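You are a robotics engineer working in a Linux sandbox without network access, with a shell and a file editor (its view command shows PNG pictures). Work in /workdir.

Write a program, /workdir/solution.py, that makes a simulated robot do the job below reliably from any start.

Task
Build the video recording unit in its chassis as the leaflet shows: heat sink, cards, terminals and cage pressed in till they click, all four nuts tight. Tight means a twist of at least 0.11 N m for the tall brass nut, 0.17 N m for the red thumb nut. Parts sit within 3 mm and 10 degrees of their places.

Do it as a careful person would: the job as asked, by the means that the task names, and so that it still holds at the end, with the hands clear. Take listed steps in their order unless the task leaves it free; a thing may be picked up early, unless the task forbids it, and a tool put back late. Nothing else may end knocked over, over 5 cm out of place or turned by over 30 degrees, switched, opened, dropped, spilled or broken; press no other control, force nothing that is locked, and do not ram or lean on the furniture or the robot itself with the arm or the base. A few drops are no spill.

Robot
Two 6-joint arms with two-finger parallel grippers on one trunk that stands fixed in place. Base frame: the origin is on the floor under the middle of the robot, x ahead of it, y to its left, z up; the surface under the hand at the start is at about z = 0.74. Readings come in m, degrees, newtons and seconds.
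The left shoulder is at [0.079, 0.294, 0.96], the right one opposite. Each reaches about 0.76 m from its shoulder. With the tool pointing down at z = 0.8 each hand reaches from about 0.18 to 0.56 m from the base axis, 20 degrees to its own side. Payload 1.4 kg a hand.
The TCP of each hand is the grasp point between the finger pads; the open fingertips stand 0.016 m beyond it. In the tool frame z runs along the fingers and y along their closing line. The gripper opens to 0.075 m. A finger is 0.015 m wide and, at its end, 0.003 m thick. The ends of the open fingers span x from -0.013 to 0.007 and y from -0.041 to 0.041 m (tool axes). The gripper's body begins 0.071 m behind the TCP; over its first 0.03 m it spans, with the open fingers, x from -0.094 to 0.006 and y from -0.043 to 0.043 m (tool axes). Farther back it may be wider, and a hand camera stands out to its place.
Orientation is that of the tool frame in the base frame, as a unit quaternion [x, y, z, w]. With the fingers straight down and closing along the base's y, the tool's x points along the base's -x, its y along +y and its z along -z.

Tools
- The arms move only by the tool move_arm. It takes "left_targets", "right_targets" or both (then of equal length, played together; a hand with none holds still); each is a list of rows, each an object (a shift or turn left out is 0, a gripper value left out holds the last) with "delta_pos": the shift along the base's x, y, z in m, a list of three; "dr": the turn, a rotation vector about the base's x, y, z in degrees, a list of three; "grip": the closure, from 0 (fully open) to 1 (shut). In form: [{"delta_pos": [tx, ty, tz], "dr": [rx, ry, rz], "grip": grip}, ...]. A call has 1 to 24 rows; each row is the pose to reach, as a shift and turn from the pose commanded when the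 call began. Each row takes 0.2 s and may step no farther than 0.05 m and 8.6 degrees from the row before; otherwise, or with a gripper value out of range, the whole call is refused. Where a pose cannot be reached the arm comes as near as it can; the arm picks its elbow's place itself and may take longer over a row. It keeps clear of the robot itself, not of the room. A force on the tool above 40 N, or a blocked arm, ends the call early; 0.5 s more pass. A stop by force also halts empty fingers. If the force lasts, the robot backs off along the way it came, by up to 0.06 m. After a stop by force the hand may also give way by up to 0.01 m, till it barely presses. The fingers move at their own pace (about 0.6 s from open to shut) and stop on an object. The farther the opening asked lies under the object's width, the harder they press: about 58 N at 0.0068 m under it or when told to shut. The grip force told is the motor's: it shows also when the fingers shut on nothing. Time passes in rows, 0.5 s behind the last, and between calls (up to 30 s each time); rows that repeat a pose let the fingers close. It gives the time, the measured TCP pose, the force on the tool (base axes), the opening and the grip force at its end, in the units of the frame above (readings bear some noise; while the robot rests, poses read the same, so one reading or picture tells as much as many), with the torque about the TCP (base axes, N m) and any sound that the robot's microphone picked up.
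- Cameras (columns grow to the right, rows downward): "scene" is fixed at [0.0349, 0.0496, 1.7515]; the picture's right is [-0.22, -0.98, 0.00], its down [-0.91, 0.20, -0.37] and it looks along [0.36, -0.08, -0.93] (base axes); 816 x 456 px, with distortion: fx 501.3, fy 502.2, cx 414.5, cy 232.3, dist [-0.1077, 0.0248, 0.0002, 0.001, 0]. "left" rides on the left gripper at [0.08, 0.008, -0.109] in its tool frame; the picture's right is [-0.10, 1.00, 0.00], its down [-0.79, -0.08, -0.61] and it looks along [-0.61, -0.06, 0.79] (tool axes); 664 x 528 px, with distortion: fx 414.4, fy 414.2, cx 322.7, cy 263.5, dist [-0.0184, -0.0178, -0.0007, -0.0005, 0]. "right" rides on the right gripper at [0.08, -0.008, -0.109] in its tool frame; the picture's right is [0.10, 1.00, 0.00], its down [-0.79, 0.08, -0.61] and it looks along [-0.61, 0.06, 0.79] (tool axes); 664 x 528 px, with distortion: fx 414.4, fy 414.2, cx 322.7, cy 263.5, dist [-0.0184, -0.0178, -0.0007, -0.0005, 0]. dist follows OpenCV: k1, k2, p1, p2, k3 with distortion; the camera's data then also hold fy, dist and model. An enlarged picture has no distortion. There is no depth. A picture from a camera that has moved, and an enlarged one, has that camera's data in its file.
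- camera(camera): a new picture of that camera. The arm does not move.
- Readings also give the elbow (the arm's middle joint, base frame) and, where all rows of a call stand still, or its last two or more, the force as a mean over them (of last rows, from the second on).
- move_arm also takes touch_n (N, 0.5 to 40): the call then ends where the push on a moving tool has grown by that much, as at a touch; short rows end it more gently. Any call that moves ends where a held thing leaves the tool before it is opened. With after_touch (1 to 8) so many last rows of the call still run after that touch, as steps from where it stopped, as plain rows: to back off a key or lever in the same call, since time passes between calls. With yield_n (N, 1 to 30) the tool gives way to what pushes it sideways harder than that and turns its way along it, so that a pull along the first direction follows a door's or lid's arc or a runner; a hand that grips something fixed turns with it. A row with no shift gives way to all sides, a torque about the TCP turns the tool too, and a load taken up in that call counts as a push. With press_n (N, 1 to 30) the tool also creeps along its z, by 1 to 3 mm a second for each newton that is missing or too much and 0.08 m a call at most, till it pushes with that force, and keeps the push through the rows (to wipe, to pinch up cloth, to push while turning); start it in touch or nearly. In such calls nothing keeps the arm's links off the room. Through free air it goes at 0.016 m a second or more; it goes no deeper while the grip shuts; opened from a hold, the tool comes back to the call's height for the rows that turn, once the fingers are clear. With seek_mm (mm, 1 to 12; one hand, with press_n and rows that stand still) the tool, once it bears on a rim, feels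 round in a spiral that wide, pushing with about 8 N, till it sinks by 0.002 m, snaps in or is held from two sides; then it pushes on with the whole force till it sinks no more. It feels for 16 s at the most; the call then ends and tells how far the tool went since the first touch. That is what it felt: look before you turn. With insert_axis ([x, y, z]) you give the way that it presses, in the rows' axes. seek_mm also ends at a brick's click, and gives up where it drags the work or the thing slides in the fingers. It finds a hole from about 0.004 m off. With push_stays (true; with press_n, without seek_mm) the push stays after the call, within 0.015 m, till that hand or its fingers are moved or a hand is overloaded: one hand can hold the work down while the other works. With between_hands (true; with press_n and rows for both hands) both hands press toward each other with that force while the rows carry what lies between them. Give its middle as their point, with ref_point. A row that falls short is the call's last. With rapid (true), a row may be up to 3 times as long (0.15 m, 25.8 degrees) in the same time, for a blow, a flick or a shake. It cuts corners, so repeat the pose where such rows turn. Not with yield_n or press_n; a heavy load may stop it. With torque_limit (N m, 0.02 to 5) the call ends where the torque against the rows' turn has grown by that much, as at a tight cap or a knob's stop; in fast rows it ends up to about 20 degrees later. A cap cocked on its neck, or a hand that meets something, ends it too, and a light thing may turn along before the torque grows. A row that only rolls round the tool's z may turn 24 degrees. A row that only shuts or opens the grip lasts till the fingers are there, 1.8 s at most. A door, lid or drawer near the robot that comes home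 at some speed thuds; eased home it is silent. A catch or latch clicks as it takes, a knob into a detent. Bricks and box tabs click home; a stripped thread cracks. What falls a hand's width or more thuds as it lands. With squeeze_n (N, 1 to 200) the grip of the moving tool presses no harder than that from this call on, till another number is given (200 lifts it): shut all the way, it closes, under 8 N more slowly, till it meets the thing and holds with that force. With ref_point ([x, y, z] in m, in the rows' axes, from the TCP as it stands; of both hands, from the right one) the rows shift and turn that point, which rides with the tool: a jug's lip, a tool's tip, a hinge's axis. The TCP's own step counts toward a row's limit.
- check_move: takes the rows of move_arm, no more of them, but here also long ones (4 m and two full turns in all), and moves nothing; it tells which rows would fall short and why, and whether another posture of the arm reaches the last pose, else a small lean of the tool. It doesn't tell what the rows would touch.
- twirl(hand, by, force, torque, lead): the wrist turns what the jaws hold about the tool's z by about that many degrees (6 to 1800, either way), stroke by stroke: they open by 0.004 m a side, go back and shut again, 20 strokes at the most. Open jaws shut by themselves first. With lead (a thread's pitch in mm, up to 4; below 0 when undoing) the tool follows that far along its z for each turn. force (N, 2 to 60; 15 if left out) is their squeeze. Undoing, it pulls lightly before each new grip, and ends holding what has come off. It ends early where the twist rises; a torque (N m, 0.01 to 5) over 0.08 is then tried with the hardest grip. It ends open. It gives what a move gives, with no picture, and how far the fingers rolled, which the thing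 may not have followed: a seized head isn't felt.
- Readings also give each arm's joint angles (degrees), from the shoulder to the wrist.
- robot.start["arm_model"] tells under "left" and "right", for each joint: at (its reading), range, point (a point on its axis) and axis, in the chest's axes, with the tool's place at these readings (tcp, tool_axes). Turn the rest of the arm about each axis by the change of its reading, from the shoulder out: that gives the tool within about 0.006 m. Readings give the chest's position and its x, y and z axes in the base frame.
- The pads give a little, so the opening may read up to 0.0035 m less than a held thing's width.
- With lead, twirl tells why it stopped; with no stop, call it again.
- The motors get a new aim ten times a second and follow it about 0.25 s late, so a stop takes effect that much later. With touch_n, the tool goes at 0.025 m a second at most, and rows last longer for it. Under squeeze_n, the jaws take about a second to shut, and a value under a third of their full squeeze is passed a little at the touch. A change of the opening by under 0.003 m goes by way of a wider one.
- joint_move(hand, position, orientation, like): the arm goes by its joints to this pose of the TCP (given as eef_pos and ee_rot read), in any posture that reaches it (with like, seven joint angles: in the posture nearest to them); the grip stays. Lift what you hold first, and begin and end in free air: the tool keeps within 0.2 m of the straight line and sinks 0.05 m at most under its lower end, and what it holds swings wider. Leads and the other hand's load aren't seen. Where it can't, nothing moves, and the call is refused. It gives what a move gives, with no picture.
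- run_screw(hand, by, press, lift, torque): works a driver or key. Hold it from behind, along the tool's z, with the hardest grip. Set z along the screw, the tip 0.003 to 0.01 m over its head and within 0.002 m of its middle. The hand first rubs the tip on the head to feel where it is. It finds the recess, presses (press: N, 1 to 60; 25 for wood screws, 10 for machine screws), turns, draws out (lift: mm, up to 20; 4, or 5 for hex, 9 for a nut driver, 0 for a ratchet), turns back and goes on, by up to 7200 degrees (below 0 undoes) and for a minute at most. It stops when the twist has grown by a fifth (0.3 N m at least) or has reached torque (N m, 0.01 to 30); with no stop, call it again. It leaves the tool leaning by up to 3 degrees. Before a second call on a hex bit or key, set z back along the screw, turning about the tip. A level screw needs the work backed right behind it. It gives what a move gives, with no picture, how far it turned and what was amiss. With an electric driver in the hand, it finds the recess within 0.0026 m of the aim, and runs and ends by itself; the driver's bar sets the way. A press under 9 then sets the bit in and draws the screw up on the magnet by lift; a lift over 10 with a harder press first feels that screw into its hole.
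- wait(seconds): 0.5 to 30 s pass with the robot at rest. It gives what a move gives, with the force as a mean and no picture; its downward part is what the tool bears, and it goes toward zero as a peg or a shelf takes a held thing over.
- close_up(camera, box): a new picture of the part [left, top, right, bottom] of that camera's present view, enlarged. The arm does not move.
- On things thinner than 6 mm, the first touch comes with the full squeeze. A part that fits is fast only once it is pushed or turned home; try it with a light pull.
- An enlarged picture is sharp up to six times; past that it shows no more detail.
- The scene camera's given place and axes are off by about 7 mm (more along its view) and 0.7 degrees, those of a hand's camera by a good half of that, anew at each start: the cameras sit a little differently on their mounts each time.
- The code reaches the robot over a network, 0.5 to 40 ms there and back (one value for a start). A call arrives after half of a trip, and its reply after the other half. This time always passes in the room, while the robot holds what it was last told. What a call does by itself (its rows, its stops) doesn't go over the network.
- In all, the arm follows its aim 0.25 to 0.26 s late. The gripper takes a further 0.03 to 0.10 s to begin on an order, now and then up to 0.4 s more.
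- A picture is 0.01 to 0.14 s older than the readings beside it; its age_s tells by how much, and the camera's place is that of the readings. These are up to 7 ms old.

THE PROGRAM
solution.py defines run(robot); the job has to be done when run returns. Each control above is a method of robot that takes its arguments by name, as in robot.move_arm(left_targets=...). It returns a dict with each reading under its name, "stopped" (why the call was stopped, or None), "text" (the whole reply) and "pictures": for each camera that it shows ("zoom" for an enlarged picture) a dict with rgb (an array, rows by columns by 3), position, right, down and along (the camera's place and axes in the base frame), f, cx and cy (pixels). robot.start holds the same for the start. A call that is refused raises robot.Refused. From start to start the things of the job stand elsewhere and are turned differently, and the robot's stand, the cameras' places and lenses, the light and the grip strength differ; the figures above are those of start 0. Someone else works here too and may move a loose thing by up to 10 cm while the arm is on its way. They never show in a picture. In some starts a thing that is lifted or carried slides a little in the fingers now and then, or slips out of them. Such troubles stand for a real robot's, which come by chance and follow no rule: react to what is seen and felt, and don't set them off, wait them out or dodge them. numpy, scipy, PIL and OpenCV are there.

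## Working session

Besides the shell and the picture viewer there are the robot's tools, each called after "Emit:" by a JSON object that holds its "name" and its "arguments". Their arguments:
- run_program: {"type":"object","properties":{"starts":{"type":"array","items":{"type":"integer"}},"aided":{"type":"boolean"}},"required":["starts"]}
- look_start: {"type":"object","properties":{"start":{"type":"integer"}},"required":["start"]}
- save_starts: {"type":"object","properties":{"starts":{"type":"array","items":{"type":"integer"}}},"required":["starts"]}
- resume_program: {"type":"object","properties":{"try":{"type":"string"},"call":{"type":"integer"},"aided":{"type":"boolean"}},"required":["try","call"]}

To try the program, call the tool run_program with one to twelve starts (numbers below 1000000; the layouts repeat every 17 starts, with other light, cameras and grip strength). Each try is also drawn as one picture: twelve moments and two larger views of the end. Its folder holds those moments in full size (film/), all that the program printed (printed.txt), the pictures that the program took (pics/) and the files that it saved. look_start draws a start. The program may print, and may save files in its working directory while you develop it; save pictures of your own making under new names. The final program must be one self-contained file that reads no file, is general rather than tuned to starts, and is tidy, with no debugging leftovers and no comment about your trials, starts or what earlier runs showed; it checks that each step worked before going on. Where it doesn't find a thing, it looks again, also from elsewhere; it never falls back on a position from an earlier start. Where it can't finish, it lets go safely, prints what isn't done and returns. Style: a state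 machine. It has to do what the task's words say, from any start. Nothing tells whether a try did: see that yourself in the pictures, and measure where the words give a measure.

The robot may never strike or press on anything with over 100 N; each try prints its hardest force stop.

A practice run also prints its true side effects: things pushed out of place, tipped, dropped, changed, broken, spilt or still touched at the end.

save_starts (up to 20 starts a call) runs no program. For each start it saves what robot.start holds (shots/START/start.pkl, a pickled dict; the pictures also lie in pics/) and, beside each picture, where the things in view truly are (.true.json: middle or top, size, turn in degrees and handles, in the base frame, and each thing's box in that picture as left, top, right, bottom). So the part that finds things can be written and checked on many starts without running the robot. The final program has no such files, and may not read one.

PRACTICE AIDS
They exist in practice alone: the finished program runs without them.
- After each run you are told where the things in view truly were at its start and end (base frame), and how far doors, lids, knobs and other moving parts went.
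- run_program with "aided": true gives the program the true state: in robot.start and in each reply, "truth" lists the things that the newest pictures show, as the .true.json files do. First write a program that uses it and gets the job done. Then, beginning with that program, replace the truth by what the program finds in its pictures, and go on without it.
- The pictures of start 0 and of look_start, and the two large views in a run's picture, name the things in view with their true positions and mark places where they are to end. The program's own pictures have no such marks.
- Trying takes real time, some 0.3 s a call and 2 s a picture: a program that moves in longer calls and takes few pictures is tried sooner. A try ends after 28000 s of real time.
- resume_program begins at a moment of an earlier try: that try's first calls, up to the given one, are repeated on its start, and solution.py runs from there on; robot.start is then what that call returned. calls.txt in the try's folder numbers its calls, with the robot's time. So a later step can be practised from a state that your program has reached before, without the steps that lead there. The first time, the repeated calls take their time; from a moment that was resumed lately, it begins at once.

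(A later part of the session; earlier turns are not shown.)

```bash
cd /workdir && cat src/p_job.py
```

```text
# ------------------------------------------------------------------------------------------------ state machine

class Seat:
    """Where a part belongs and how it is made fast. It enters at the height of the mouth, which is depth above
    its place, and it has to come straight down through the headroom."""

    def __init__(self, kind, place, mouth, fastening=None, headroom=0):
        self.kind, self.place, self.fastening = kind, np.array(place, float), fastening
        self.depth = mouth - self.place[2]
        self.headroom = max(headroom, self.depth + 6)

    def holds(self, T, within):
        """Whether a part at T sits here; a nut may stand higher on its thread."""
        off = difference(T, like(self.kind, pose(self.place), T))
        off[2] -= np.clip(off[2], 0, THREAD * (self.fastening == "thread"))
        return np.linalg.norm(off[:3]) < within and np.linalg.norm(off[3:]) < 3 * within


TOP = BOARD_Z + PCB
LEAFLET = [Seat("board", BOARD_AT, STUD_TOP), *(Seat("brass nut", (*stud, TOP), STUD_TOP, "thread") for stud in STUDS),
           Seat("coin cell", (-6, -5, TOP), 18.7), Seat("heat sink", (6, 39, 12.6), 14.6, "click"),
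           Seat("power card", (20, 77, TOP), 18.6, "click"), Seat("memory card", (-28, 27, TOP), 18.7, "click"),
           *(Seat("terminal", (46, y, TOP), 17.4, "click") for y in (57, 25)),
           Seat("fan", (-48, 40, FLOOR_Z), 20), Seat("filter", (-58, 40, FLOOR_Z), 19.7),
           Seat("cage", (0, -60, FLOOR_Z), 15, "click"), *(Seat("disk", (0, y, 8.7), 28) for y in (-44, -76)),
           Seat("lid", (0, 0, LID_Z), LID_Z + POST_TOP - SHOULDER_Z, headroom=POST_TOP - LID_Z + 6),
           *(Seat("red nut", (*post, LID_Z + LID_HEIGHT), POST_TOP, "thread") for post in POSTS)]


# Where a part is aimed at in successive tries: along the camera's line of sight and across it.
DITHER = ((0, 0), (1.5, 0), (-1.5, 0), (0, 0), (0, 1.3), (0, -1.3), (2.6, 0), (-2.6, 0))


class State(enum.Enum):
    FIND_KIT = "find_kit"
    SURVEY = "survey"
    NEXT_STEP = "next_step"
    SEARCH = "search"
    LOCATE = "locate"
    PLAN = "plan"
    APPROACH = "approach"
    GRIP = "grip"
    CARRY = "carry"
    ALIGN = "align"
    LOWER = "lower"
    PRESS = "press"
    RELEASE = "release"
    INSPECT = "inspect"
    REACH_NUT = "reach_nut"
    TURN_NUT = "turn_nut"
    TEST_NUT = "test_nut"
    RECOVER = "recover"
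    GIVE_UP = "give_up"
    FINISH = "finish"
    DONE = "done"


class Progress:
    """How far one step of the leaflet has got."""

    def __init__(self):
        self.thing = self.move = self.origin = self.lost_at = self.stroke = self.free_twist = None
        self.aside, self.fast = np.zeros(3), False
        self.looks = self.plans = self.regrasps = self.troubles = self.misgrips = self.misfits = self.misfits_before = 0
        self.strokes = self.turned = self.firm = 0


class Job:
    """Each state is a method that does one step, checks it and returns the next state."""

    def __init__(self, robot):
        self.robot, self.state, self.rng = robot, State.FIND_KIT, np.random.default_rng(0)
        self.arms, self.arm, self.bench = {}, None, None
        self.todo, self.now = list(LEAFLET), Progress()

    def step(self):
        try:
            self.state = getattr(self, self.state.value)()
        except (Trouble, self.robot.Refused, np.linalg.LinAlgError) as trouble:
            debug(f"TROUBLE in {self.state.value}: {trouble}")  #d
            self.now.troubles += 1
            self.now.misgrips += self.state is State.GRIP
            self.now.misfits += self.state in (State.LOWER, State.PRESS)
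            self.state = {State.GIVE_UP: State.FINISH, State.FINISH: State.DONE}.get(self.state, State.RECOVER)

    @property
    def seat(self):
        return self.todo[0]

    @property
    def depth(self):
        """How far above the end of the move the part begins to enter its place."""
        move = self.now.move
        if move.onto == "seat":
            return self.seat.depth - (apply(move.end, MODELS[self.seat.kind].middle) - apply(move.rest, MODELS[self.seat.kind].middle))[2]
        return HOLDERS[move.onto][2] if move.onto in HOLDERS else 0

    def park(self, arm):
        travel(arm, self.bench.relief() if arm is self.arm else self.bench.fog(), PARK * (SIDES[arm.side], 1, 1, 1, 1, 1))

    def use(self, arm):
        """Lets this arm work: the other one gets out of its way, and the first time its errors are learnt."""
        if arm is not self.arm:
            self.park(next(other for other in self.arms.values() if other is not arm))
            self.arm = arm
        if arm.mount is arm.told_mount:
            measure_mount(arm)
        for _ in range(8):
            if arm.known:
                return
            postures = [sighting[0] for sighting in arm.calibration.sightings]
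            travel(arm, self.bench.fog(), chassis_vantage(arm, self.bench.fog(), postures, self.rng))
            view, score = self.bench.look(arm)
            debug(f"{arm.side} sighting {score:.2f}")  #d
            if arm.known:
                self.bench.examine(arm, view)
        raise Trouble(f"the {arm.side} camera does not find the kit")

    def go_and_look(self, offer, loyalty, points=None):
        """Takes the arm with the best offer (tool pose and worth) there. Gives its picture and that worth."""
        while True:
            offers = [(*offer(arm), arm) for arm in self.arms.values()]
            T, worth, arm = max(offers, key=lambda each: each[1] * (loyalty if each[2] is self.arm else 1))
            debug(f"search {arm.side} gains {[round(o[1]) for o in offers]} missing {[k for k in SIGNS if self.bench.missing(k)]}")  #d
            if T is None:
                raise Trouble("no place to look from")
            known = arm.known
            self.use(arm)
            if known:
                travel(arm, self.bench.fog(), T)
                return self.bench.look(arm, points)[0], max(each[1] for each in offers)

    def explore(self, interest):
        """Looks from where most of the interesting cells show. Gives how much that was worth."""
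        self.now.looks += 1
        view, worth = self.go_and_look(lambda arm: self.bench.best_vantage(arm, interest, self.rng), 2.5)
        self.bench.examine(self.arm, view)
        return worth

    def lose(self, fallen_at=None):
        """The part is not where it was thought to lie, or it has fallen: it is sought round that place."""
        place = self.now.thing.middle if fallen_at is None else fallen_at
        self.bench.misses += [(self.seat.kind, place)] * (fallen_at is None)
        self.bench.forget(self.now.thing)
        self.now.thing, self.now.lost_at, self.now.looks = None, place * (1, 1, 0), 0
        self.now.troubles += 1
        return State.SEARCH

    def find_kit(self):
        kit = find_kit(View(self.robot.start["pictures"]["scene"])).T
        self.arms = {side: Arm(self.robot, side, kit) for side in SIDES}
        self.arm, self.bench = self.arms["right"], Bench(kit)
        return State.SURVEY

    def survey(self):
        if not self.arms["left"].known:
            self.use(self.arms["left"])
        if any(map(self.bench.missing, SIGNS)) and self.now.looks < 12 and self.explore(np.ones(len(CELLS_SEARCHED))) > 25:
            return State.SURVEY
        return State.NEXT_STEP

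    def next_step(self):
        self.now = Progress()
        debug("==", *([self.seat.kind, self.seat.place] if self.todo else ["all done"]))  #d
        return State.SEARCH if self.todo else State.FINISH

    def search(self):
        now, bench, kind = self.now, self.bench, self.seat.kind
        if now.troubles > 20 or now.looks > 24:
            return State.GIVE_UP
        if bench.loose(kind):
            now.thing = next((thing for thing in bench.loose(kind) if thing.aloft and not thing.located), None)
            return State.LOCATE if now.thing else State.PLAN
        if now.looks == 10:
            bench.misses = []
        interest = np.ones(len(CELLS_SEARCHED))
        if now.lost_at is not None:
            interest = 0.05 + 3 * np.exp(-0.5 * (np.linalg.norm(CELLS_SEARCHED - now.lost_at, axis=1) / 70) ** 2)
        if now.lost_at is None and now.looks < 6 or now.looks % 3 != 1:
            self.explore(interest)
        else:
            place = self.rng.choice(CELLS_SEARCHED) if now.lost_at is None else now.lost_at + (now.looks - 1) * self.rng.normal(0, 4, 3)
            place[2] = max(bench.base(place, 60), 0)
            now.looks += 1
            view, _ = self.go_and_look(lambda arm: bench.side_vantage(arm, place, 60, [eye for eye, _ in bench.looks], self.rng), 1.5)
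            bench.examine(self.arm, view)
            if not bench.loose(kind):
                bench.rummage(self.arm, view, kind, place)
        return State.SEARCH

    def locate(self):
        """Measures a part from two sides."""
        thing, views, whites = self.now.thing, [], []
        place, radius = thing.middle, thing.model.radius
        while len(views) < 2:
            eyes = [view.T[:3, 3] for view in views]
            views.append(self.go_and_look(lambda arm: self.bench.side_vantage(arm, place, radius, eyes, self.rng), 1.5,
                                          around(place, 1.6 * radius + 8))[0])
            whites.append(self.arm.white)
        found = self.bench.triangulate(thing, views, whites)
        debug(f"  located {found.score:.2f} c{found.colour:.2f} s{found.shown:.2f} at {found.T[:3, 3].round(1)} up {found.T[2, :3]}")  #d
        if found.score < 0.5 or found.colour < 0:
            return self.lose()
        thing.T, thing.located = found.T, True
        if self.seat.holds(found.T, 2.2) and (self.now.fast or self.seat.fastening != "click"):
            return self.accept(found.T)
        return State.PLAN

    def plan(self):
        now, held = self.now, self.arm.load is not None
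        prices = {side: 0.7 * (arm is not self.arm) for side, arm in self.arms.items()}
        prices.update(regrasp=REGRASP, delay=1 + 4 * now.regrasps, direct=60 * (held and now.misfits - now.misfits_before > 2))
        offers = [(*plan(self.bench, self.arms, thing, self.seat, prices, self.rng), thing)
                  for thing in ([now.thing] if now.thing else self.bench.loose(self.seat.kind))]
        cost, move, now.thing = min(offers, key=lambda offer: offer[0])
        now.plans += 1
        if move is None and not held and not now.thing.located:
            return State.LOCATE
        if move is None or now.plans > 24:
            debug("no plan")  #d
            return State.GIVE_UP
        now.move, now.misfits_before = move, now.misfits
        debug(f"plan {cost:.1f} {move.side} w{move.width:.0f} lean {angle((move.start @ move.pick)[:3, 2], -Z):.0f}>{angle((move.end @ move.grip)[:3, 2], -Z):.0f} onto {move.onto} {now.thing.middle.round()} > {move.end[:3, 3].round()}")  #d
        return State.CARRY if held else State.APPROACH

    def approach(self):
        """Goes over the part and looks whether it still lies as planned."""
        thing, move = self.now.thing, self.now.move
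        arm = self.arms[move.side]
        self.use(arm)
        arm.opening, relief = WIDEST, self.bench.relief()
        travel(arm, relief, above(arm, relief, move.start @ move.pick, 24, hand_shell(arm.side, WIDEST), 5))
        found = self.bench.identify(arm, look_at(self.bench, arm, thing), thing.kind, thing.middle, thing)
        planned = move.start
        shift, turn = gap(like(thing.kind, found.T, planned), planned, thing.model.middle)
        debug(f"  seen {found.score:.2f} c{found.colour:.2f} s{found.shown:.2f} moved {shift:.1f} {turn:.1f}")  #d
        if found.score < 0.52 or found.colour < 0:
            return self.lose()
        thing.T, move.start = found.T, like(thing.kind, found.T, planned)
        if shift < 12 and turn < 12 and feasible(arm, self.bench.relief(), move.start @ move.pick, move.width + 3):
            return State.GRIP
        return State.GRIP if shift < 2 and turn < 3 and self.now.plans % 3 == 0 else State.PLAN

    def grip(self):
        now = self.now
        now.origin = now.move.start
        take(self.bench, self.arm, now.thing, now.move)
        return State.CARRY

    def carry(self):
        arm, relief, move = self.arm, self.bench.relief(), self.now.move
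        tool = like(arm.load.kind, move.end, move.end @ move.grip @ arm.load.T) @ inv(arm.load.T)
        self.now.aside = way_down(arm, relief, tool, self.depth + 8)
        travel(arm, relief, above(arm, relief, shifted(tool, self.now.aside), self.depth + 10, arm.shell(), 4 + 0.06 * arm.load.model.radius))
        return State.ALIGN

    def align(self):
        """Brings the part close over its place, by what the hand's camera shows of both."""
        arm, goal, height = self.arm, self.now.move.end, self.depth + 8
        for again in range(3):
            slid = look_at_load(self.bench, arm)
            if slid and not feasible(arm, self.bench.relief(), hold_at(arm, goal), arm.width + 1):
                return State.PLAN
            foot, high = foot_of(arm), load_offset(arm, goal)[2]
            start = within_reach(arm, hold_at(arm, goal, height), foot)
            if again == 2 or (np.divide(gap(start, arm.T, foot), (7, 2.5)) < 1).all():
                break
            if high > height + 12:
                arm.glide([within_reach(arm, shifted(hold_at(arm, goal, h), self.now.aside), foot) for h in (high, height)], 8, foot)
            arm.settle(start, 3, 2, foot)
        return State.LOWER

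    def lower(self):
        """Sets the part down, and rubs it round where it meets the rim of its place."""
        arm, now, depth = self.arm, self.now, self.depth
        fastening = self.seat.fastening if now.move.onto == "seat" else None
        sight = unit((arm.T @ arm.mount)[:3, 2] * (1, 1, 0) + 0.01 * X)
        goal = shifted(now.move.end, np.array([sight, np.cross(Z, sight)]).T @ DITHER[now.misfits % len(DITHER)])
        foot, bottom = foot_of(arm), THREAD * (fastening == "thread")
        arm.heard, level = "", max(depth - 6, bottom - 1, 0)
        arm.glide([within_reach(arm, hold_at(arm, goal, depth + 3), foot), hold_at(arm, goal, level)], 2.5, foot)
        debug(f"  lowered to {level:.1f}: {load_offset(arm, now.move.end).round(1)} {arm.heard}")  #d
        if now.move.onto == "ground":
            return State.RELEASE
        for again in range(2):
            if load_offset(arm, goal)[2] < depth - 3.5:
                arm.glide([hold_at(arm, goal, bottom)], 3, foot)
                level = bottom
            push(arm, hold_at(arm, goal, level), 2.5)
            if fastening == "click" and "snap" in arm.heard:
                return State.PRESS
            look_at_load(self.bench, arm)
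            high = load_offset(arm, goal)[2]
            debug(f"  seen at {load_offset(arm, now.move.end).round(1)}")  #d
            if high < (depth - 3 if fastening else max(2, 0.45 * depth * again)) or again and fastening == "click":
                return State.PRESS if fastening == "click" else State.RELEASE
            if not again:
                wiggle(arm, hold_at(arm, goal, high), 3, 2.5)
        raise Trouble(f"the {arm.load.kind} does not go in")

    def press(self):
        """Pushes harder and harder till the part clicks."""
        arm = self.arm
        tool = hold_at(arm, self.now.move.end)
        for force in range(6, 31, 3):
            if "snap" in arm.heard or not push(arm, tool, force, np.clip((force - 12) / 20, 0, 0.7)):
                break
        self.now.fast = "snap" in arm.heard
        if not self.now.fast:
            raise Trouble(f"the {arm.load.kind} does not click")
        return State.RELEASE

    def release(self):
        now = self.now
        now.thing = let_go(self.bench, self.arm)
        withdraw(self.bench, self.arm)
        now.thing.T, now.thing.aloft = now.move.rest, now.move.onto == "seat"
        now.regrasps += 1
        return State.INSPECT if now.move.onto == "seat" else State.PLAN

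    def inspect(self):
        """Looks whether the part sits in its place."""
        arm, thing, seat = self.arm, self.now.thing, self.seat
        play = THREAD / 2 * (seat.fastening == "thread")
        thing.T = pose(seat.place + play * Z * (not self.now.fast))
        view = look_at(self.bench, arm, thing)
        covers = arm.cover() + self.bench.covers(view.T[:3, 3], thing.middle, 1.5 * thing.model.radius, thing)
        found = fit(thing.model, [view], thing.T, trust((0.8, 0.8, 1 + play), 2), blurs_for(thing.model)[1:], covers)
        judged(thing.model, found, view, covers, arm.white)
        snap(f"seated {found.score:.2f}", view, [(thing.model, found.T), (self.bench.unit(), HERE)], covers + [(thing.model, found.T)])  #d
        debug(f"  seated {found.score:.2f} c{found.colour:.2f} s{found.shown:.2f} n{found.count} off {difference(found.T, like(thing.kind, pose(seat.place), found.T)).round(1)}")  #d
        if found.score > 0.55 and found.colour > 0 and found.shown > 0.2 and seat.holds(found.T, 2.0):
            return self.accept(found.T)
        return State.LOCATE

    def accept(self, T):
        """The part is in its place at T. A nut is done only when it is tight and has come down."""
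        now, seat = self.now, self.seat
        if seat.fastening == "thread" and not (now.fast and T[2, 3] < seat.place[2] + 2.5):
            now.thing.T, now.fast, now.troubles = pose(seat.place + THREAD / 2 * Z), False, now.troubles + 1
            return State.REACH_NUT if now.troubles < 20 else State.GIVE_UP
        now.thing.T, now.thing.seated = pose(seat.place), True
        self.todo.pop(0)
        return State.NEXT_STEP

    def reach_nut(self):
        """Puts the fingers round a nut that stands on its thread, with the longest turn ahead of them."""
        now, nut = self.now, self.now.thing
        prices = {side: 0.7 * (arm is not self.arm) for side, arm in self.arms.items()}
        stroke = now.stroke = best_stroke(self.arms, self.bench.relief(nut), nut.kind, nut.T[:3, 3], prices)
        if stroke is None:
            return State.GIVE_UP
        arm, relief, middle = stroke.arm, self.bench.relief(), len(stroke.tools) // 2
        debug(f"  stroke {arm.side} {stroke.degrees} lean {angle(stroke.tools[0][:3, 2], -Z):.0f}")  #d
        self.use(arm)
        travel(arm, relief, above(arm, relief, stroke.tools[middle], 20, hand_shell(arm.side, WIDEST), 4))
        look_at(self.bench, arm, nut)
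        arm.opening = stroke.width + 2 * NUT_GAP
        descend(arm, stroke.tools[middle], 16)
        arm.glide(list(stroke.tools[middle::-1]))
        arm.close(NUT_SQUEEZE)
        twists = stroke.turn(8)
        now.free_twist, now.firm = min(np.median(twists), 0.12), 0
        debug(f"  first twists {twists.round(2)} w {arm.width:.1f} sq {arm.squeeze}")  #d
        return State.TURN_NUT

    def turn_nut(self):
        now = self.now
        now.stroke.regrip()
        twist = now.stroke.turn()[0] - now.free_twist
        now.strokes, now.turned = now.strokes + 1, now.turned + now.stroke.degrees
        debug(f"   stroke {now.turned:.0f} twist {twist:.2f} off {difference(self.arm.T, now.stroke.tools[-1]).round(1)} sq {self.arm.squeeze} {self.arm.heard}")  #d
        if now.turned > 20 * 360:
            return State.GIVE_UP
        return State.TEST_NUT if twist > TIGHT[self.seat.kind] or now.strokes % 6 == 0 else State.TURN_NUT

    def test_nut(self):
        """Turns in stages and reads the twist. The nut is tight when it has borne enough in two turns running."""
        now = self.now
        now.stroke.regrip()
        twists = now.stroke.turn(8) - now.free_twist
        now.turned += now.stroke.degrees
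        now.firm = now.firm + 1 if np.sort(twists)[-2] > 1.2 * TIGHT[self.seat.kind] else 0
        debug(f"  test {now.turned:.0f} twists {twists.round(2)} sq {self.arm.squeeze} {self.arm.heard}")  #d
        if now.firm < 2:
            return State.TEST_NUT if now.firm else State.TURN_NUT
        now.fast, now.stroke = True, None
        part_fingers(self.bench, self.arm, now.thing)
        withdraw(self.bench, self.arm)
        return State.INSPECT

    def recover(self):
        """Gets the hand clear after a trouble and takes the step up again where that is safe."""
        arm, now = self.arm, self.now
        if now.troubles > 20:
            return State.GIVE_UP
        if not self.arms["left"].known:
            return State.SURVEY
        if arm.load and arm.width > EMPTY:
            rise(arm, self.depth + 8)
            return State.CARRY if now.misfits - now.misfits_before < 3 and now.troubles % 5 else State.PLAN
        dropped = arm.load and apply(arm.T, arm.load.middle)
        if arm.opening == 0 and arm.width > EMPTY:
            part_fingers(self.bench, arm, now.thing)
        withdraw(self.bench, arm)
        if dropped is not None:
            return self.lose(dropped)
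        if now.stroke:
            now.stroke = None
            return State.INSPECT
        if now.thing and (now.thing.aloft or now.misgrips % 3 == 2):
            return State.LOCATE
        return State.SEARCH

    def give_up(self):
        """Puts a held part back where it was taken and gets the hand clear."""
        arm, relief = self.arm, self.bench.relief()
        debug(f"GIVE UP {self.seat.kind}")  #d
        if arm.load and arm.width > EMPTY:
            tool = self.now.origin @ inv(arm.load.T)
            travel(arm, relief, above(arm, relief, tool, 25, arm.shell(), 4))
            arm.glide([tool], 4.0)
            let_go(self.bench, arm)
        elif arm.opening == 0:
            part_fingers(self.bench, arm, self.now.thing)
        withdraw(self.bench, arm)
        return State.FINISH

    def finish(self):
        self.park(self.arm)
        return State.DONE


def run(robot):
    np.empty(30_000_000, np.uint8)
    job = Job(robot)
    while job.state is not State.DONE:
        job.step()
    print("Not done: " + ", ".join(seat.kind for seat in job.todo) if job.todo else "The unit is built.")
```

```bash
cd /workdir && cat dev/runner.py dev/log.sh build.py && cat src/l_hands.py src/m_nuts.py
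```

```text
"""Runs the src modules with debugging output, state pickles and resume."""
from dbg import *
import os,time,io,json,traceback
S=load()
from data import KIND
CFG=json.load(open('/workdir/dev/cfg.json'))
class Spy:
    def __init__(s,r): s.r=r;s.start=r.start;s.Refused=r.Refused;s.n=0;s.pics=0;s.t=r.start.get('t',0);s.truth={};s.see(r.start)
    job=None
    def kit(s,j):
        k=S.inv(j.bench.trunk)[:3,3]-(560,-13,750);return np.r_[np.round(k[:2]/50)*50,0]+(560,-12.85,750)
    def see(s,x):
        s.t=x.get('t',s.t)
        if x.get('truth'): s.last_truth=x['truth']
    def __getattr__(s,k):
        def f(**kw):
            s.n+=1;x=getattr(s.r,k)(**kw);s.see(x);s.pics+=k in('camera','close_up')
            odd=[l for l in x['text'].split('\n') if l.strip() and not l.startswith(('left_','right_','chest','t:','left joints allow','right joints allow','stops so far','heard'))]
            if k not in('camera','close_up') and odd: debug('  !!',k,odd[0][:150])
            s.last=x
            if x.get('truth') and k=='close_up' and s.job and s.job.todo and s.job.state.value in('align','lower','inspect','locate','approach','reach_nut'):
                j=s.job;T=[t for t in x['truth'] if KIND.get(t['name'])==j.todo[0].kind];f=[t for t in x['truth'] if t['name']=='dust filter']
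                for t in T[:2]: debug('     true',np.round(1000*np.array(t['centre'])-s.kit(j),1).tolist(),'yaw',t['yaw'],'tilt',t['tilt'],np.round(1000*np.array(t['foot_top_z'])-750).tolist())
            return x
        return f
SPY=None;LOG=None;NS=[0]
def debug(*a):
    print('%4d %6.1f'%(SPY.n,SPY.t),*a,file=LOG,flush=True)
def snap(name,view,items,covers=()):
    NS[0]+=1;os.makedirs('snaps',exist_ok=True)
    im=draw(S,view,items,covers);cv2.putText(im,'%d %s'%(SPY.n,name),(4,24),0,.8,(255,255,255),2)
    Image.fromarray(im).save('snaps/%04d_%03d.jpg'%(SPY.n,NS[0]%1000),quality=82)
    if CFG.get('keep'):
        v=dict(rgb=cv2.imencode('.jpg',view.rgb,[1,97])[1],f=view.f,centre=view.centre,T=view.T,name=name,items=[T for m,T in items],kinds=[next((k for k,x in S.MODELS.items() if x is m),None) for m,T in items])
        pickle.dump(v,open('snaps/%04d_%03d.pkl'%(SPY.n,NS[0]%1000),'wb'))
TRACE=[]
def trace(arm,aims): CFG.get('keep') and TRACE.append(dict(n=SPY.n,side=arm.side,aims=np.array([S.joints(arm.side,T) for T in aims]),q=arm.q,force=arm.force,moment=arm.moment,width=arm.width,told=SPY.last[arm.side+'_joint angles']))
S.debug=debug;S.snap=snap;S.trace=trace
class P(pickle.Pickler):
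    def persistent_id(s,o): return 'robot' if o is SPY else None
def dump(job,path):
    c=None
    if job.bench: c,job.bench.cache=job.bench.cache,{}
    with open(path,'wb') as f: P(f).dump(job)
    if job.bench: job.bench.cache=c
def restore(path,robot=None):
    class U(pickle.Unpickler):
        def persistent_load(s,k): return robot
    return U(open(path,'rb')).load()
def run(robot):
    global SPY,LOG
    SPY=Spy(robot);LOG=open('debug.txt','w');os.makedirs('states',exist_ok=True);S.SPY=SPY
    if SPY.t>0:
        CFG.update(CFG.get('by',{}).get(os.getcwd().split('start')[-1],{}))
        job=restore(CFG['resume'],SPY);SPY.n=int(os.path.basename(CFG['resume']).split('_')[0])
    else: job=S.Job(SPY)
    SPY.job=job
    if CFG.get('hook'): exec(open(CFG['hook']).read(),dict(S.__dict__,S=S,job=job,SPY=SPY,CFG=CFG))
    n=0
    skipped=[]
    while job.state is not S.State.DONE:
        if job.state.value in('next_step','plan','locate','reach_nut','search','recover','give_up'): dump(job,'states/%04d_%s.pkl'%(SPY.n,job.state.value))
        if CFG.get('until') and eval(CFG['until'],dict(S.__dict__,job=job,n=n,t=SPY.t)): break
        t0=time.process_time();st=job.state
        try: job.step()
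        except Exception:
            debug('CRASH',traceback.format_exc());print(traceback.format_exc()[-400:])
            job.state=S.State.DONE if st in(S.State.GIVE_UP,S.State.FINISH) or not job.bench else S.State.GIVE_UP
        n+=1
        if st is S.State.GIVE_UP and job.state is S.State.FINISH and not job.arm.load and CFG.get('go_on',1):
            skipped.append(job.todo.pop(0).kind);job.state=S.State.NEXT_STEP
        if time.process_time()-t0>6: debug('  slow',st.value,'%.1f'%(time.process_time()-t0))
    print('skipped',skipped,'left',[x.kind for x in job.todo]);debug('skipped',skipped,'left',[x.kind for x in job.todo])
    pickle.dump(TRACE,open('trace.pkl','wb'));dump(job,'end.pkl');debug('end',job.state.value,'pics',SPY.pics,'cpu %.0f'%time.process_time())
    print('calls',SPY.n,'t',SPY.t,'pics',SPY.pics)
#!/bin/bash
# log.sh RUN [from] [to] [extra grep -v pattern]
grep -v -e lead -e register -e settle -e search -e sighting -e "  direct" -e slow -e "down: miss" -e "${4:-@@@}" /workdir/runs/$1/debug.txt | awk -v a=${2:-0} -v b=${3:-99999} '$1>=a && $1<=b' | sed -e 's/  */ /g' -e 's/\[ /[/g' -e 's/ \]/]/g' | cut -c1-${W:-230}
import glob,sys
if sys.argv[1:]==['dev']:
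    open('solution.py','w').write("import sys; sys.path.insert(0,'/workdir/dev')\nfrom runner import run\n")
else:
    text=''.join(l for f in sorted(glob.glob('src/*.py')) for l in open(f).read().replace('\n# ------','\n\n# ------',1).splitlines(True) if not l.rstrip().endswith('#d'))
    while '\n\n\n\n' in text: text=text.replace('\n\n\n\n','\n\n\n')
    open('solution.py','w').write(text);print(len(text.splitlines()),'lines')

# ------------------------------------------------------------------------------------------- taking and putting

SQUEEZE, EMPTY = 50.0, 0.6


def within_reach(arm, T, point=(0, 0, 0)):
    """The tool pose, leant about a point of the tool as little as the arm needs to take it."""
    waist = np.radians(arm.readings(T)[0])
    poses = np.array([turned(T, sign * a * at(np.sin(waist), -np.cos(waist), 0), apply(T, point))
                      for a in np.arange(0, 25, 0.5) for sign in (1, -1)])
    spare = np.minimum(arm.reach(poses), LEEWAY / 2)
    return poses[spare.argmax()]


def above(arm, relief, T, least, shell, room):
    """The lowest tool pose, at least so high above T, at which a shell has that much room."""
    for height in np.arange(least, 160, 4):
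        lifted = within_reach(arm, shifted(T, height * Z))
        if relief.room(lifted[None], shell)[0] > room:
            break
    return lifted


def widest_gap(arm, relief, T, width, most):
    """How far each finger can stand off a part without coming near other things."""
    gaps = np.arange(1.0, min(most, (WIDEST - width) / 2) + 0.1, 0.5)
    rooms = np.array([relief.room(T[None], hand_shell(arm.side, width + 2 * g))[0] for g in gaps])
    return gaps[np.argmax(np.minimum(gaps, rooms + 0.5) + 0.01 * gaps)]


def way_down(arm, relief, T, height):
    """The sideways shift that leaves the hand and its load the most room as they come down to a height over T."""
    shifts = np.array([0 * X] + [r * spin(a * Z) @ X for r in (4, 8) for a in range(0, 360, 45)])
    rooms = [relief.room(np.array([shifted(T, shift + h * Z) for h in np.arange(height, height + 90, 12)]), arm.shell()).min()
             for shift in shifts]
    return shifts[np.argmax(np.minimum(rooms, 6) - 0.1 * np.linalg.norm(shifts, axis=1))]


def feasible(arm, relief, T, width):
    """Whether the arm can take a tool pose with the fingers that far apart."""
    return arm.reach(T[None])[0] > 0.5 and relief.room(T[None], hand_shell(arm.side, width) * np.float32([1, 1, 1, 0]))[0] > -0.3


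def rise(arm, height):
    arm.settle(within_reach(arm, shifted(arm.T, height * Z)), 5, 2)


def look_at(bench, arm, thing):
    """A picture enlarged to the place where a part was last known to lie."""
    return bench.look(arm, around(thing.middle, 1.4 * thing.model.radius + 5))[0]


def descend(arm, tool, height):
    """Comes straight down to a tool pose from that high above it."""
    arm.settle(within_reach(arm, shifted(tool, height * Z)))
    arm.glide([tool], 5.0)
    for _ in range(2):
        if arm.miss(tool)[2] > -3.5 and np.abs(arm.miss(tool)).max() > 1.3:
            arm.glide([tool])
    debug(f"  at grip: miss {arm.miss(tool).round(1)} {gap(tool, arm.T)[1]:.1f} force {arm.force}")  #d
    if np.abs(arm.miss(tool)).max() > 3:
        raise Trouble("the fingers did not get round the part")


def shut_on(arm, width):
    return max(width - 4, 0.25 * width) < arm.width < width + 2.5


def take(bench, arm, thing, move):
    """From above the part: goes down round it, shuts the fingers and lifts it."""
    tool, model = move.start @ move.pick, thing.model
    arm.opening = move.width + 2 * widest_gap(arm, bench.relief(thing), tool, move.width, 6)
    tips = apply(tool, [(x, 0, FINGER[0][0]) for x in (FINGER[0][1], FINGER_FRONT)])[:, 2].min()
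    descend(arm, tool, apply(move.start, model.corners)[:, 2].max() + 6 - tips)
    x, _, z, _, turn, _ = difference(inv(move.start @ move.grip) @ arm.T, HERE)
    arm.close(SQUEEZE)
    debug(f"  closed: width {arm.width:.1f} of {move.width:.1f} squeeze {arm.squeeze} miss {arm.miss(tool).round(1)}")  #d
    askew = angle(move.pick[:3, 1], move.grip[:3, 1])
    if not shut_on(arm, move.width + 0.2 * askew):
        raise Trouble(f"the fingers did not close on the {thing.kind}")
    bench.things.remove(thing)
    arm.load = Thing(thing.kind, inv(move.grip @ pose((x, 0, z), spin(turn * Y))))
    arm.anchor = arm.load.T
    rise(arm, 22 + 0.017 * askew * model.radius)


def look_at_load(bench, arm):
    """Learns from one pair of pictures where the arm is and how the part sits in its fingers.
    Tells whether the part has slid from where the fingers took it."""
    load, model, T = arm.load, arm.load.model, arm.T
    if arm.width < EMPTY:
        raise Trouble(f"the {load.kind} has slipped out")
    view, _ = bench.look(arm, around(apply(T, load.middle), 1.3 * model.radius + 14))
    covers = arm.cover()[:1] + bench.covers(view.T[:3, 3], apply(T, load.middle), model.radius + 10)
    view.T, covers = arm.mount, [(other, inv(arm.T) @ where) for other, where in covers]
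    blurs, tcp = (1.2, 0.8, 0.5, 0.3, max(0.22, model.radius / 300)), np.zeros(3)
    found = fit(model, [view], load.T, trust((1.2, 0.3, 1.2), (1.5, 2.5, 1.5)), blurs, covers, tcp, arm.anchor)
    starts = slide(model, view, [turned(load.T, a * Y, tcp) for a in range(-30, 31, 6)], 14, 0.7, covers)[:3]
    other = max([found] + [fit(model, [view], start, trust((5, 0.4, 5), (1.5, 12, 1.5)), blurs, covers, tcp, arm.anchor)
                           for _, start in starts], key=lambda f: f.score)
    slid = other.score > found.score + 0.06
    debug(f"  held {found.score:.2f}/{other.score:.2f} n{found.count} from anchor {difference((other if slid else found).T @ inv(arm.anchor), HERE).round(1)}", "SLID" * slid)  #d
    load.T = other.T if slid else found.T
    arm.anchor = load.T if slid else arm.anchor
    snap(f"held {found.score:.2f}/{other.score:.2f}", view, [(model, load.T), (bench.unit(), inv(arm.T))], covers + [(model, load.T)])  #d
    return slid


def foot_of(arm):
    """The point of the tool's frame that is level with the load's lowest point and under its middle."""
    held, model = arm.T @ arm.load.T, arm.load.model
    return apply(inv(arm.T), [*apply(held, model.middle)[:2], apply(held, model.corners)[:, 2].min()])


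def hold_at(arm, goal, height=0.0):
    """The tool pose that holds the load so far above a pose."""
    return shifted(like(arm.load.kind, goal, arm.T @ arm.load.T), height * Z) @ inv(arm.load.T)


def load_offset(arm, goal):
    """The shift and turn by which the load is off a pose."""
    held = arm.T @ arm.load.T
    return difference(held, like(arm.load.kind, goal, held))


def push(arm, T, force, slant=0.0):
    """Presses the load down with a force, slanted by a share of the hand's lean, while the tool keeps to T."""
    foot = foot_of(arm)
    done = arm.steer([arm.posture(T, force * unit(slant * T[:3, 2] - (1 - slant) * Z), foot)], 0, 0)
    debug(f"   push {force:.0f}: off {(-arm.miss(T, foot)).round(1)} turn {difference(arm.T, T)[3:].round(1)} F {arm.force} w {arm.width:.1f} {arm.heard}")  #d
    return done


def wiggle(arm, T, force, sideways):
    """Rubs the load round a pose under a light push, so that it finds its way in."""
    foot = foot_of(arm)
    pulls = [spin(a * Z) @ X * sideways * min(a / 360, (1080 - a) / 120, 1) for a in range(60, 1081, 60)]
    arm.steer([arm.posture(T, pull - force * Z, foot) for pull in pulls], 0)
    debug(f"   wiggle: off {(-arm.miss(T, foot)).round(1)} turn {difference(arm.T, T)[3:].round(1)} {arm.heard}")  #d


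def withdraw(bench, arm):
    """Rises clear with empty fingers and opens them."""
    arm.load = None
    arm.settle(above(arm, bench.relief(), arm.T, 20, hand_shell(arm.side, WIDEST), 3), 5, 2)
    arm.open(WIDEST)


def part_fingers(bench, arm, but=None):
    """Stops pressing and opens the fingers as far as there is room."""
    arm.steer([arm.q], 0)
    width = arm.width + 1.2
    arm.open(width + 2 * widest_gap(arm, bench.relief(but), arm.T, width, 5))


def let_go(bench, arm):
    """Opens the fingers. Gives the part as it should now lie."""
    thing = Thing(arm.load.kind, arm.T @ arm.load.T)
    part_fingers(bench, arm)
    bench.things.append(thing)
    arm.load = None
    return thing

# ----------------------------------------------------------------------------------------------- turning the nuts

STROKE_STEP, LONGEST_STROKE, NUT_GAP, NUT_SQUEEZE = 3.75, 105.0, 3.0, 44.0
TIGHT = {"brass nut": 0.11, "red nut": 0.17}
THREAD = 4.5


class Stroke:
    """The tool poses of a clockwise turn about a nut's axis, and the arm that makes it."""

    def __init__(self, arm, tools, width, nut):
        self.arm, self.tools, self.width, self.nut = arm, tools, width, nut
        self.degrees = STROKE_STEP * (len(tools) - 1)

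    def postures(self, order, force=(0, 0, 0)):
        tools = self.tools[::order]
        steps = sorted({1, *range(1, len(tools), 2), len(tools) - 1})
        return [self.arm.posture(tools[k], force, apply(inv(tools[k]), self.nut)) for k in steps]

    def regrip(self):
        """Opens the fingers, turns back round the nut and shuts them."""
        arm = self.arm
        aims = [arm.aim] + arm.rows(self.postures(-1))
        if not arm.send(aims + aims[-1:] * 2, [self.width + 2 * NUT_GAP] * (len(aims) + 1) + [0], squeeze_n=NUT_SQUEEZE):
            raise Trouble("the arm was stopped at the nut")

    def turn(self, stages=1):
        """Turns the nut in so many stages. Gives the twist (N m) that it bears after each."""
        arm, postures, twists = self.arm, np.array(self.postures(1, -1.5 * Z)), []
        if not shut_on(arm, self.width):
            raise Trouble("the fingers did not close on the nut")
        for stage in np.array_split(postures, min(stages, len(postures))):
            if not arm.steer(stage):
                raise Trouble("the arm was stopped at the nut")
            twists.append(arm.moment[2] + np.cross(arm.T[:3, 3] - self.nut, arm.force)[2] / 1000)
        return np.array(twists)


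def longest_run(free):
    """The indices of the longest unbroken run of true values round a circle."""
    ends = np.flatnonzero(np.diff(np.r_[0, free, free, 0])).reshape(-1, 2)
    return np.arange(*max(ends, key=np.ptp, default=(0, 0)))[:len(free)] % len(free)


def best_stroke(arms, relief, kind, place, prices):
    """The longest and safest turn that one of the arms can make at a nut."""
    grips, most = grips_of(kind), int(LONGEST_STROKE / STROKE_STEP) + 1
    nuts = np.array([pose(place, spin(-a * Z)) for a in np.arange(0, 360, STROKE_STEP)])
    useful = (grips.poses[:, 2, 2] < -0.5) & (grips.poses[:, 1, 1] > 0) & (grips.group % 2 == 0)
    useful &= grips.cost < grips.least(grips.cost)[grips.group] + 0.35
    best, stroke = 0, None
    for (side, arm), number in itertools.product(arms.items(), np.flatnonzero(useful)):
        tools, width = nuts @ grips.poses[number], grips.width[number]
        spare = arm.reach(tools) - LEEWAY
        for rough in (True, False):
            if (spare > 0).sum() * STROKE_STEP + 30 < best:
                spare[:] = 0
            room = relief.room(tools[spare > 0], hand_shell(side, width + 2 * NUT_GAP, rough))
            spare[spare > 0] = np.minimum(spare[spare > 0], 3 * (room - 0.7))
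        for least, bonus in ((0, 0), (2, 12), (5, 24), (10, 30)):
            run = longest_run(spare > least)
            run = run[max(len(run) - most, 0) // 2:][:most]
            worth = STROKE_STEP * (len(run) - 1) + bonus - 10 * (grips.cost[number] + prices[side])
            if len(run) > 3 and worth > best:
                best, stroke = worth, Stroke(arm, tools[run], width, np.array(place))
    return stroke
```

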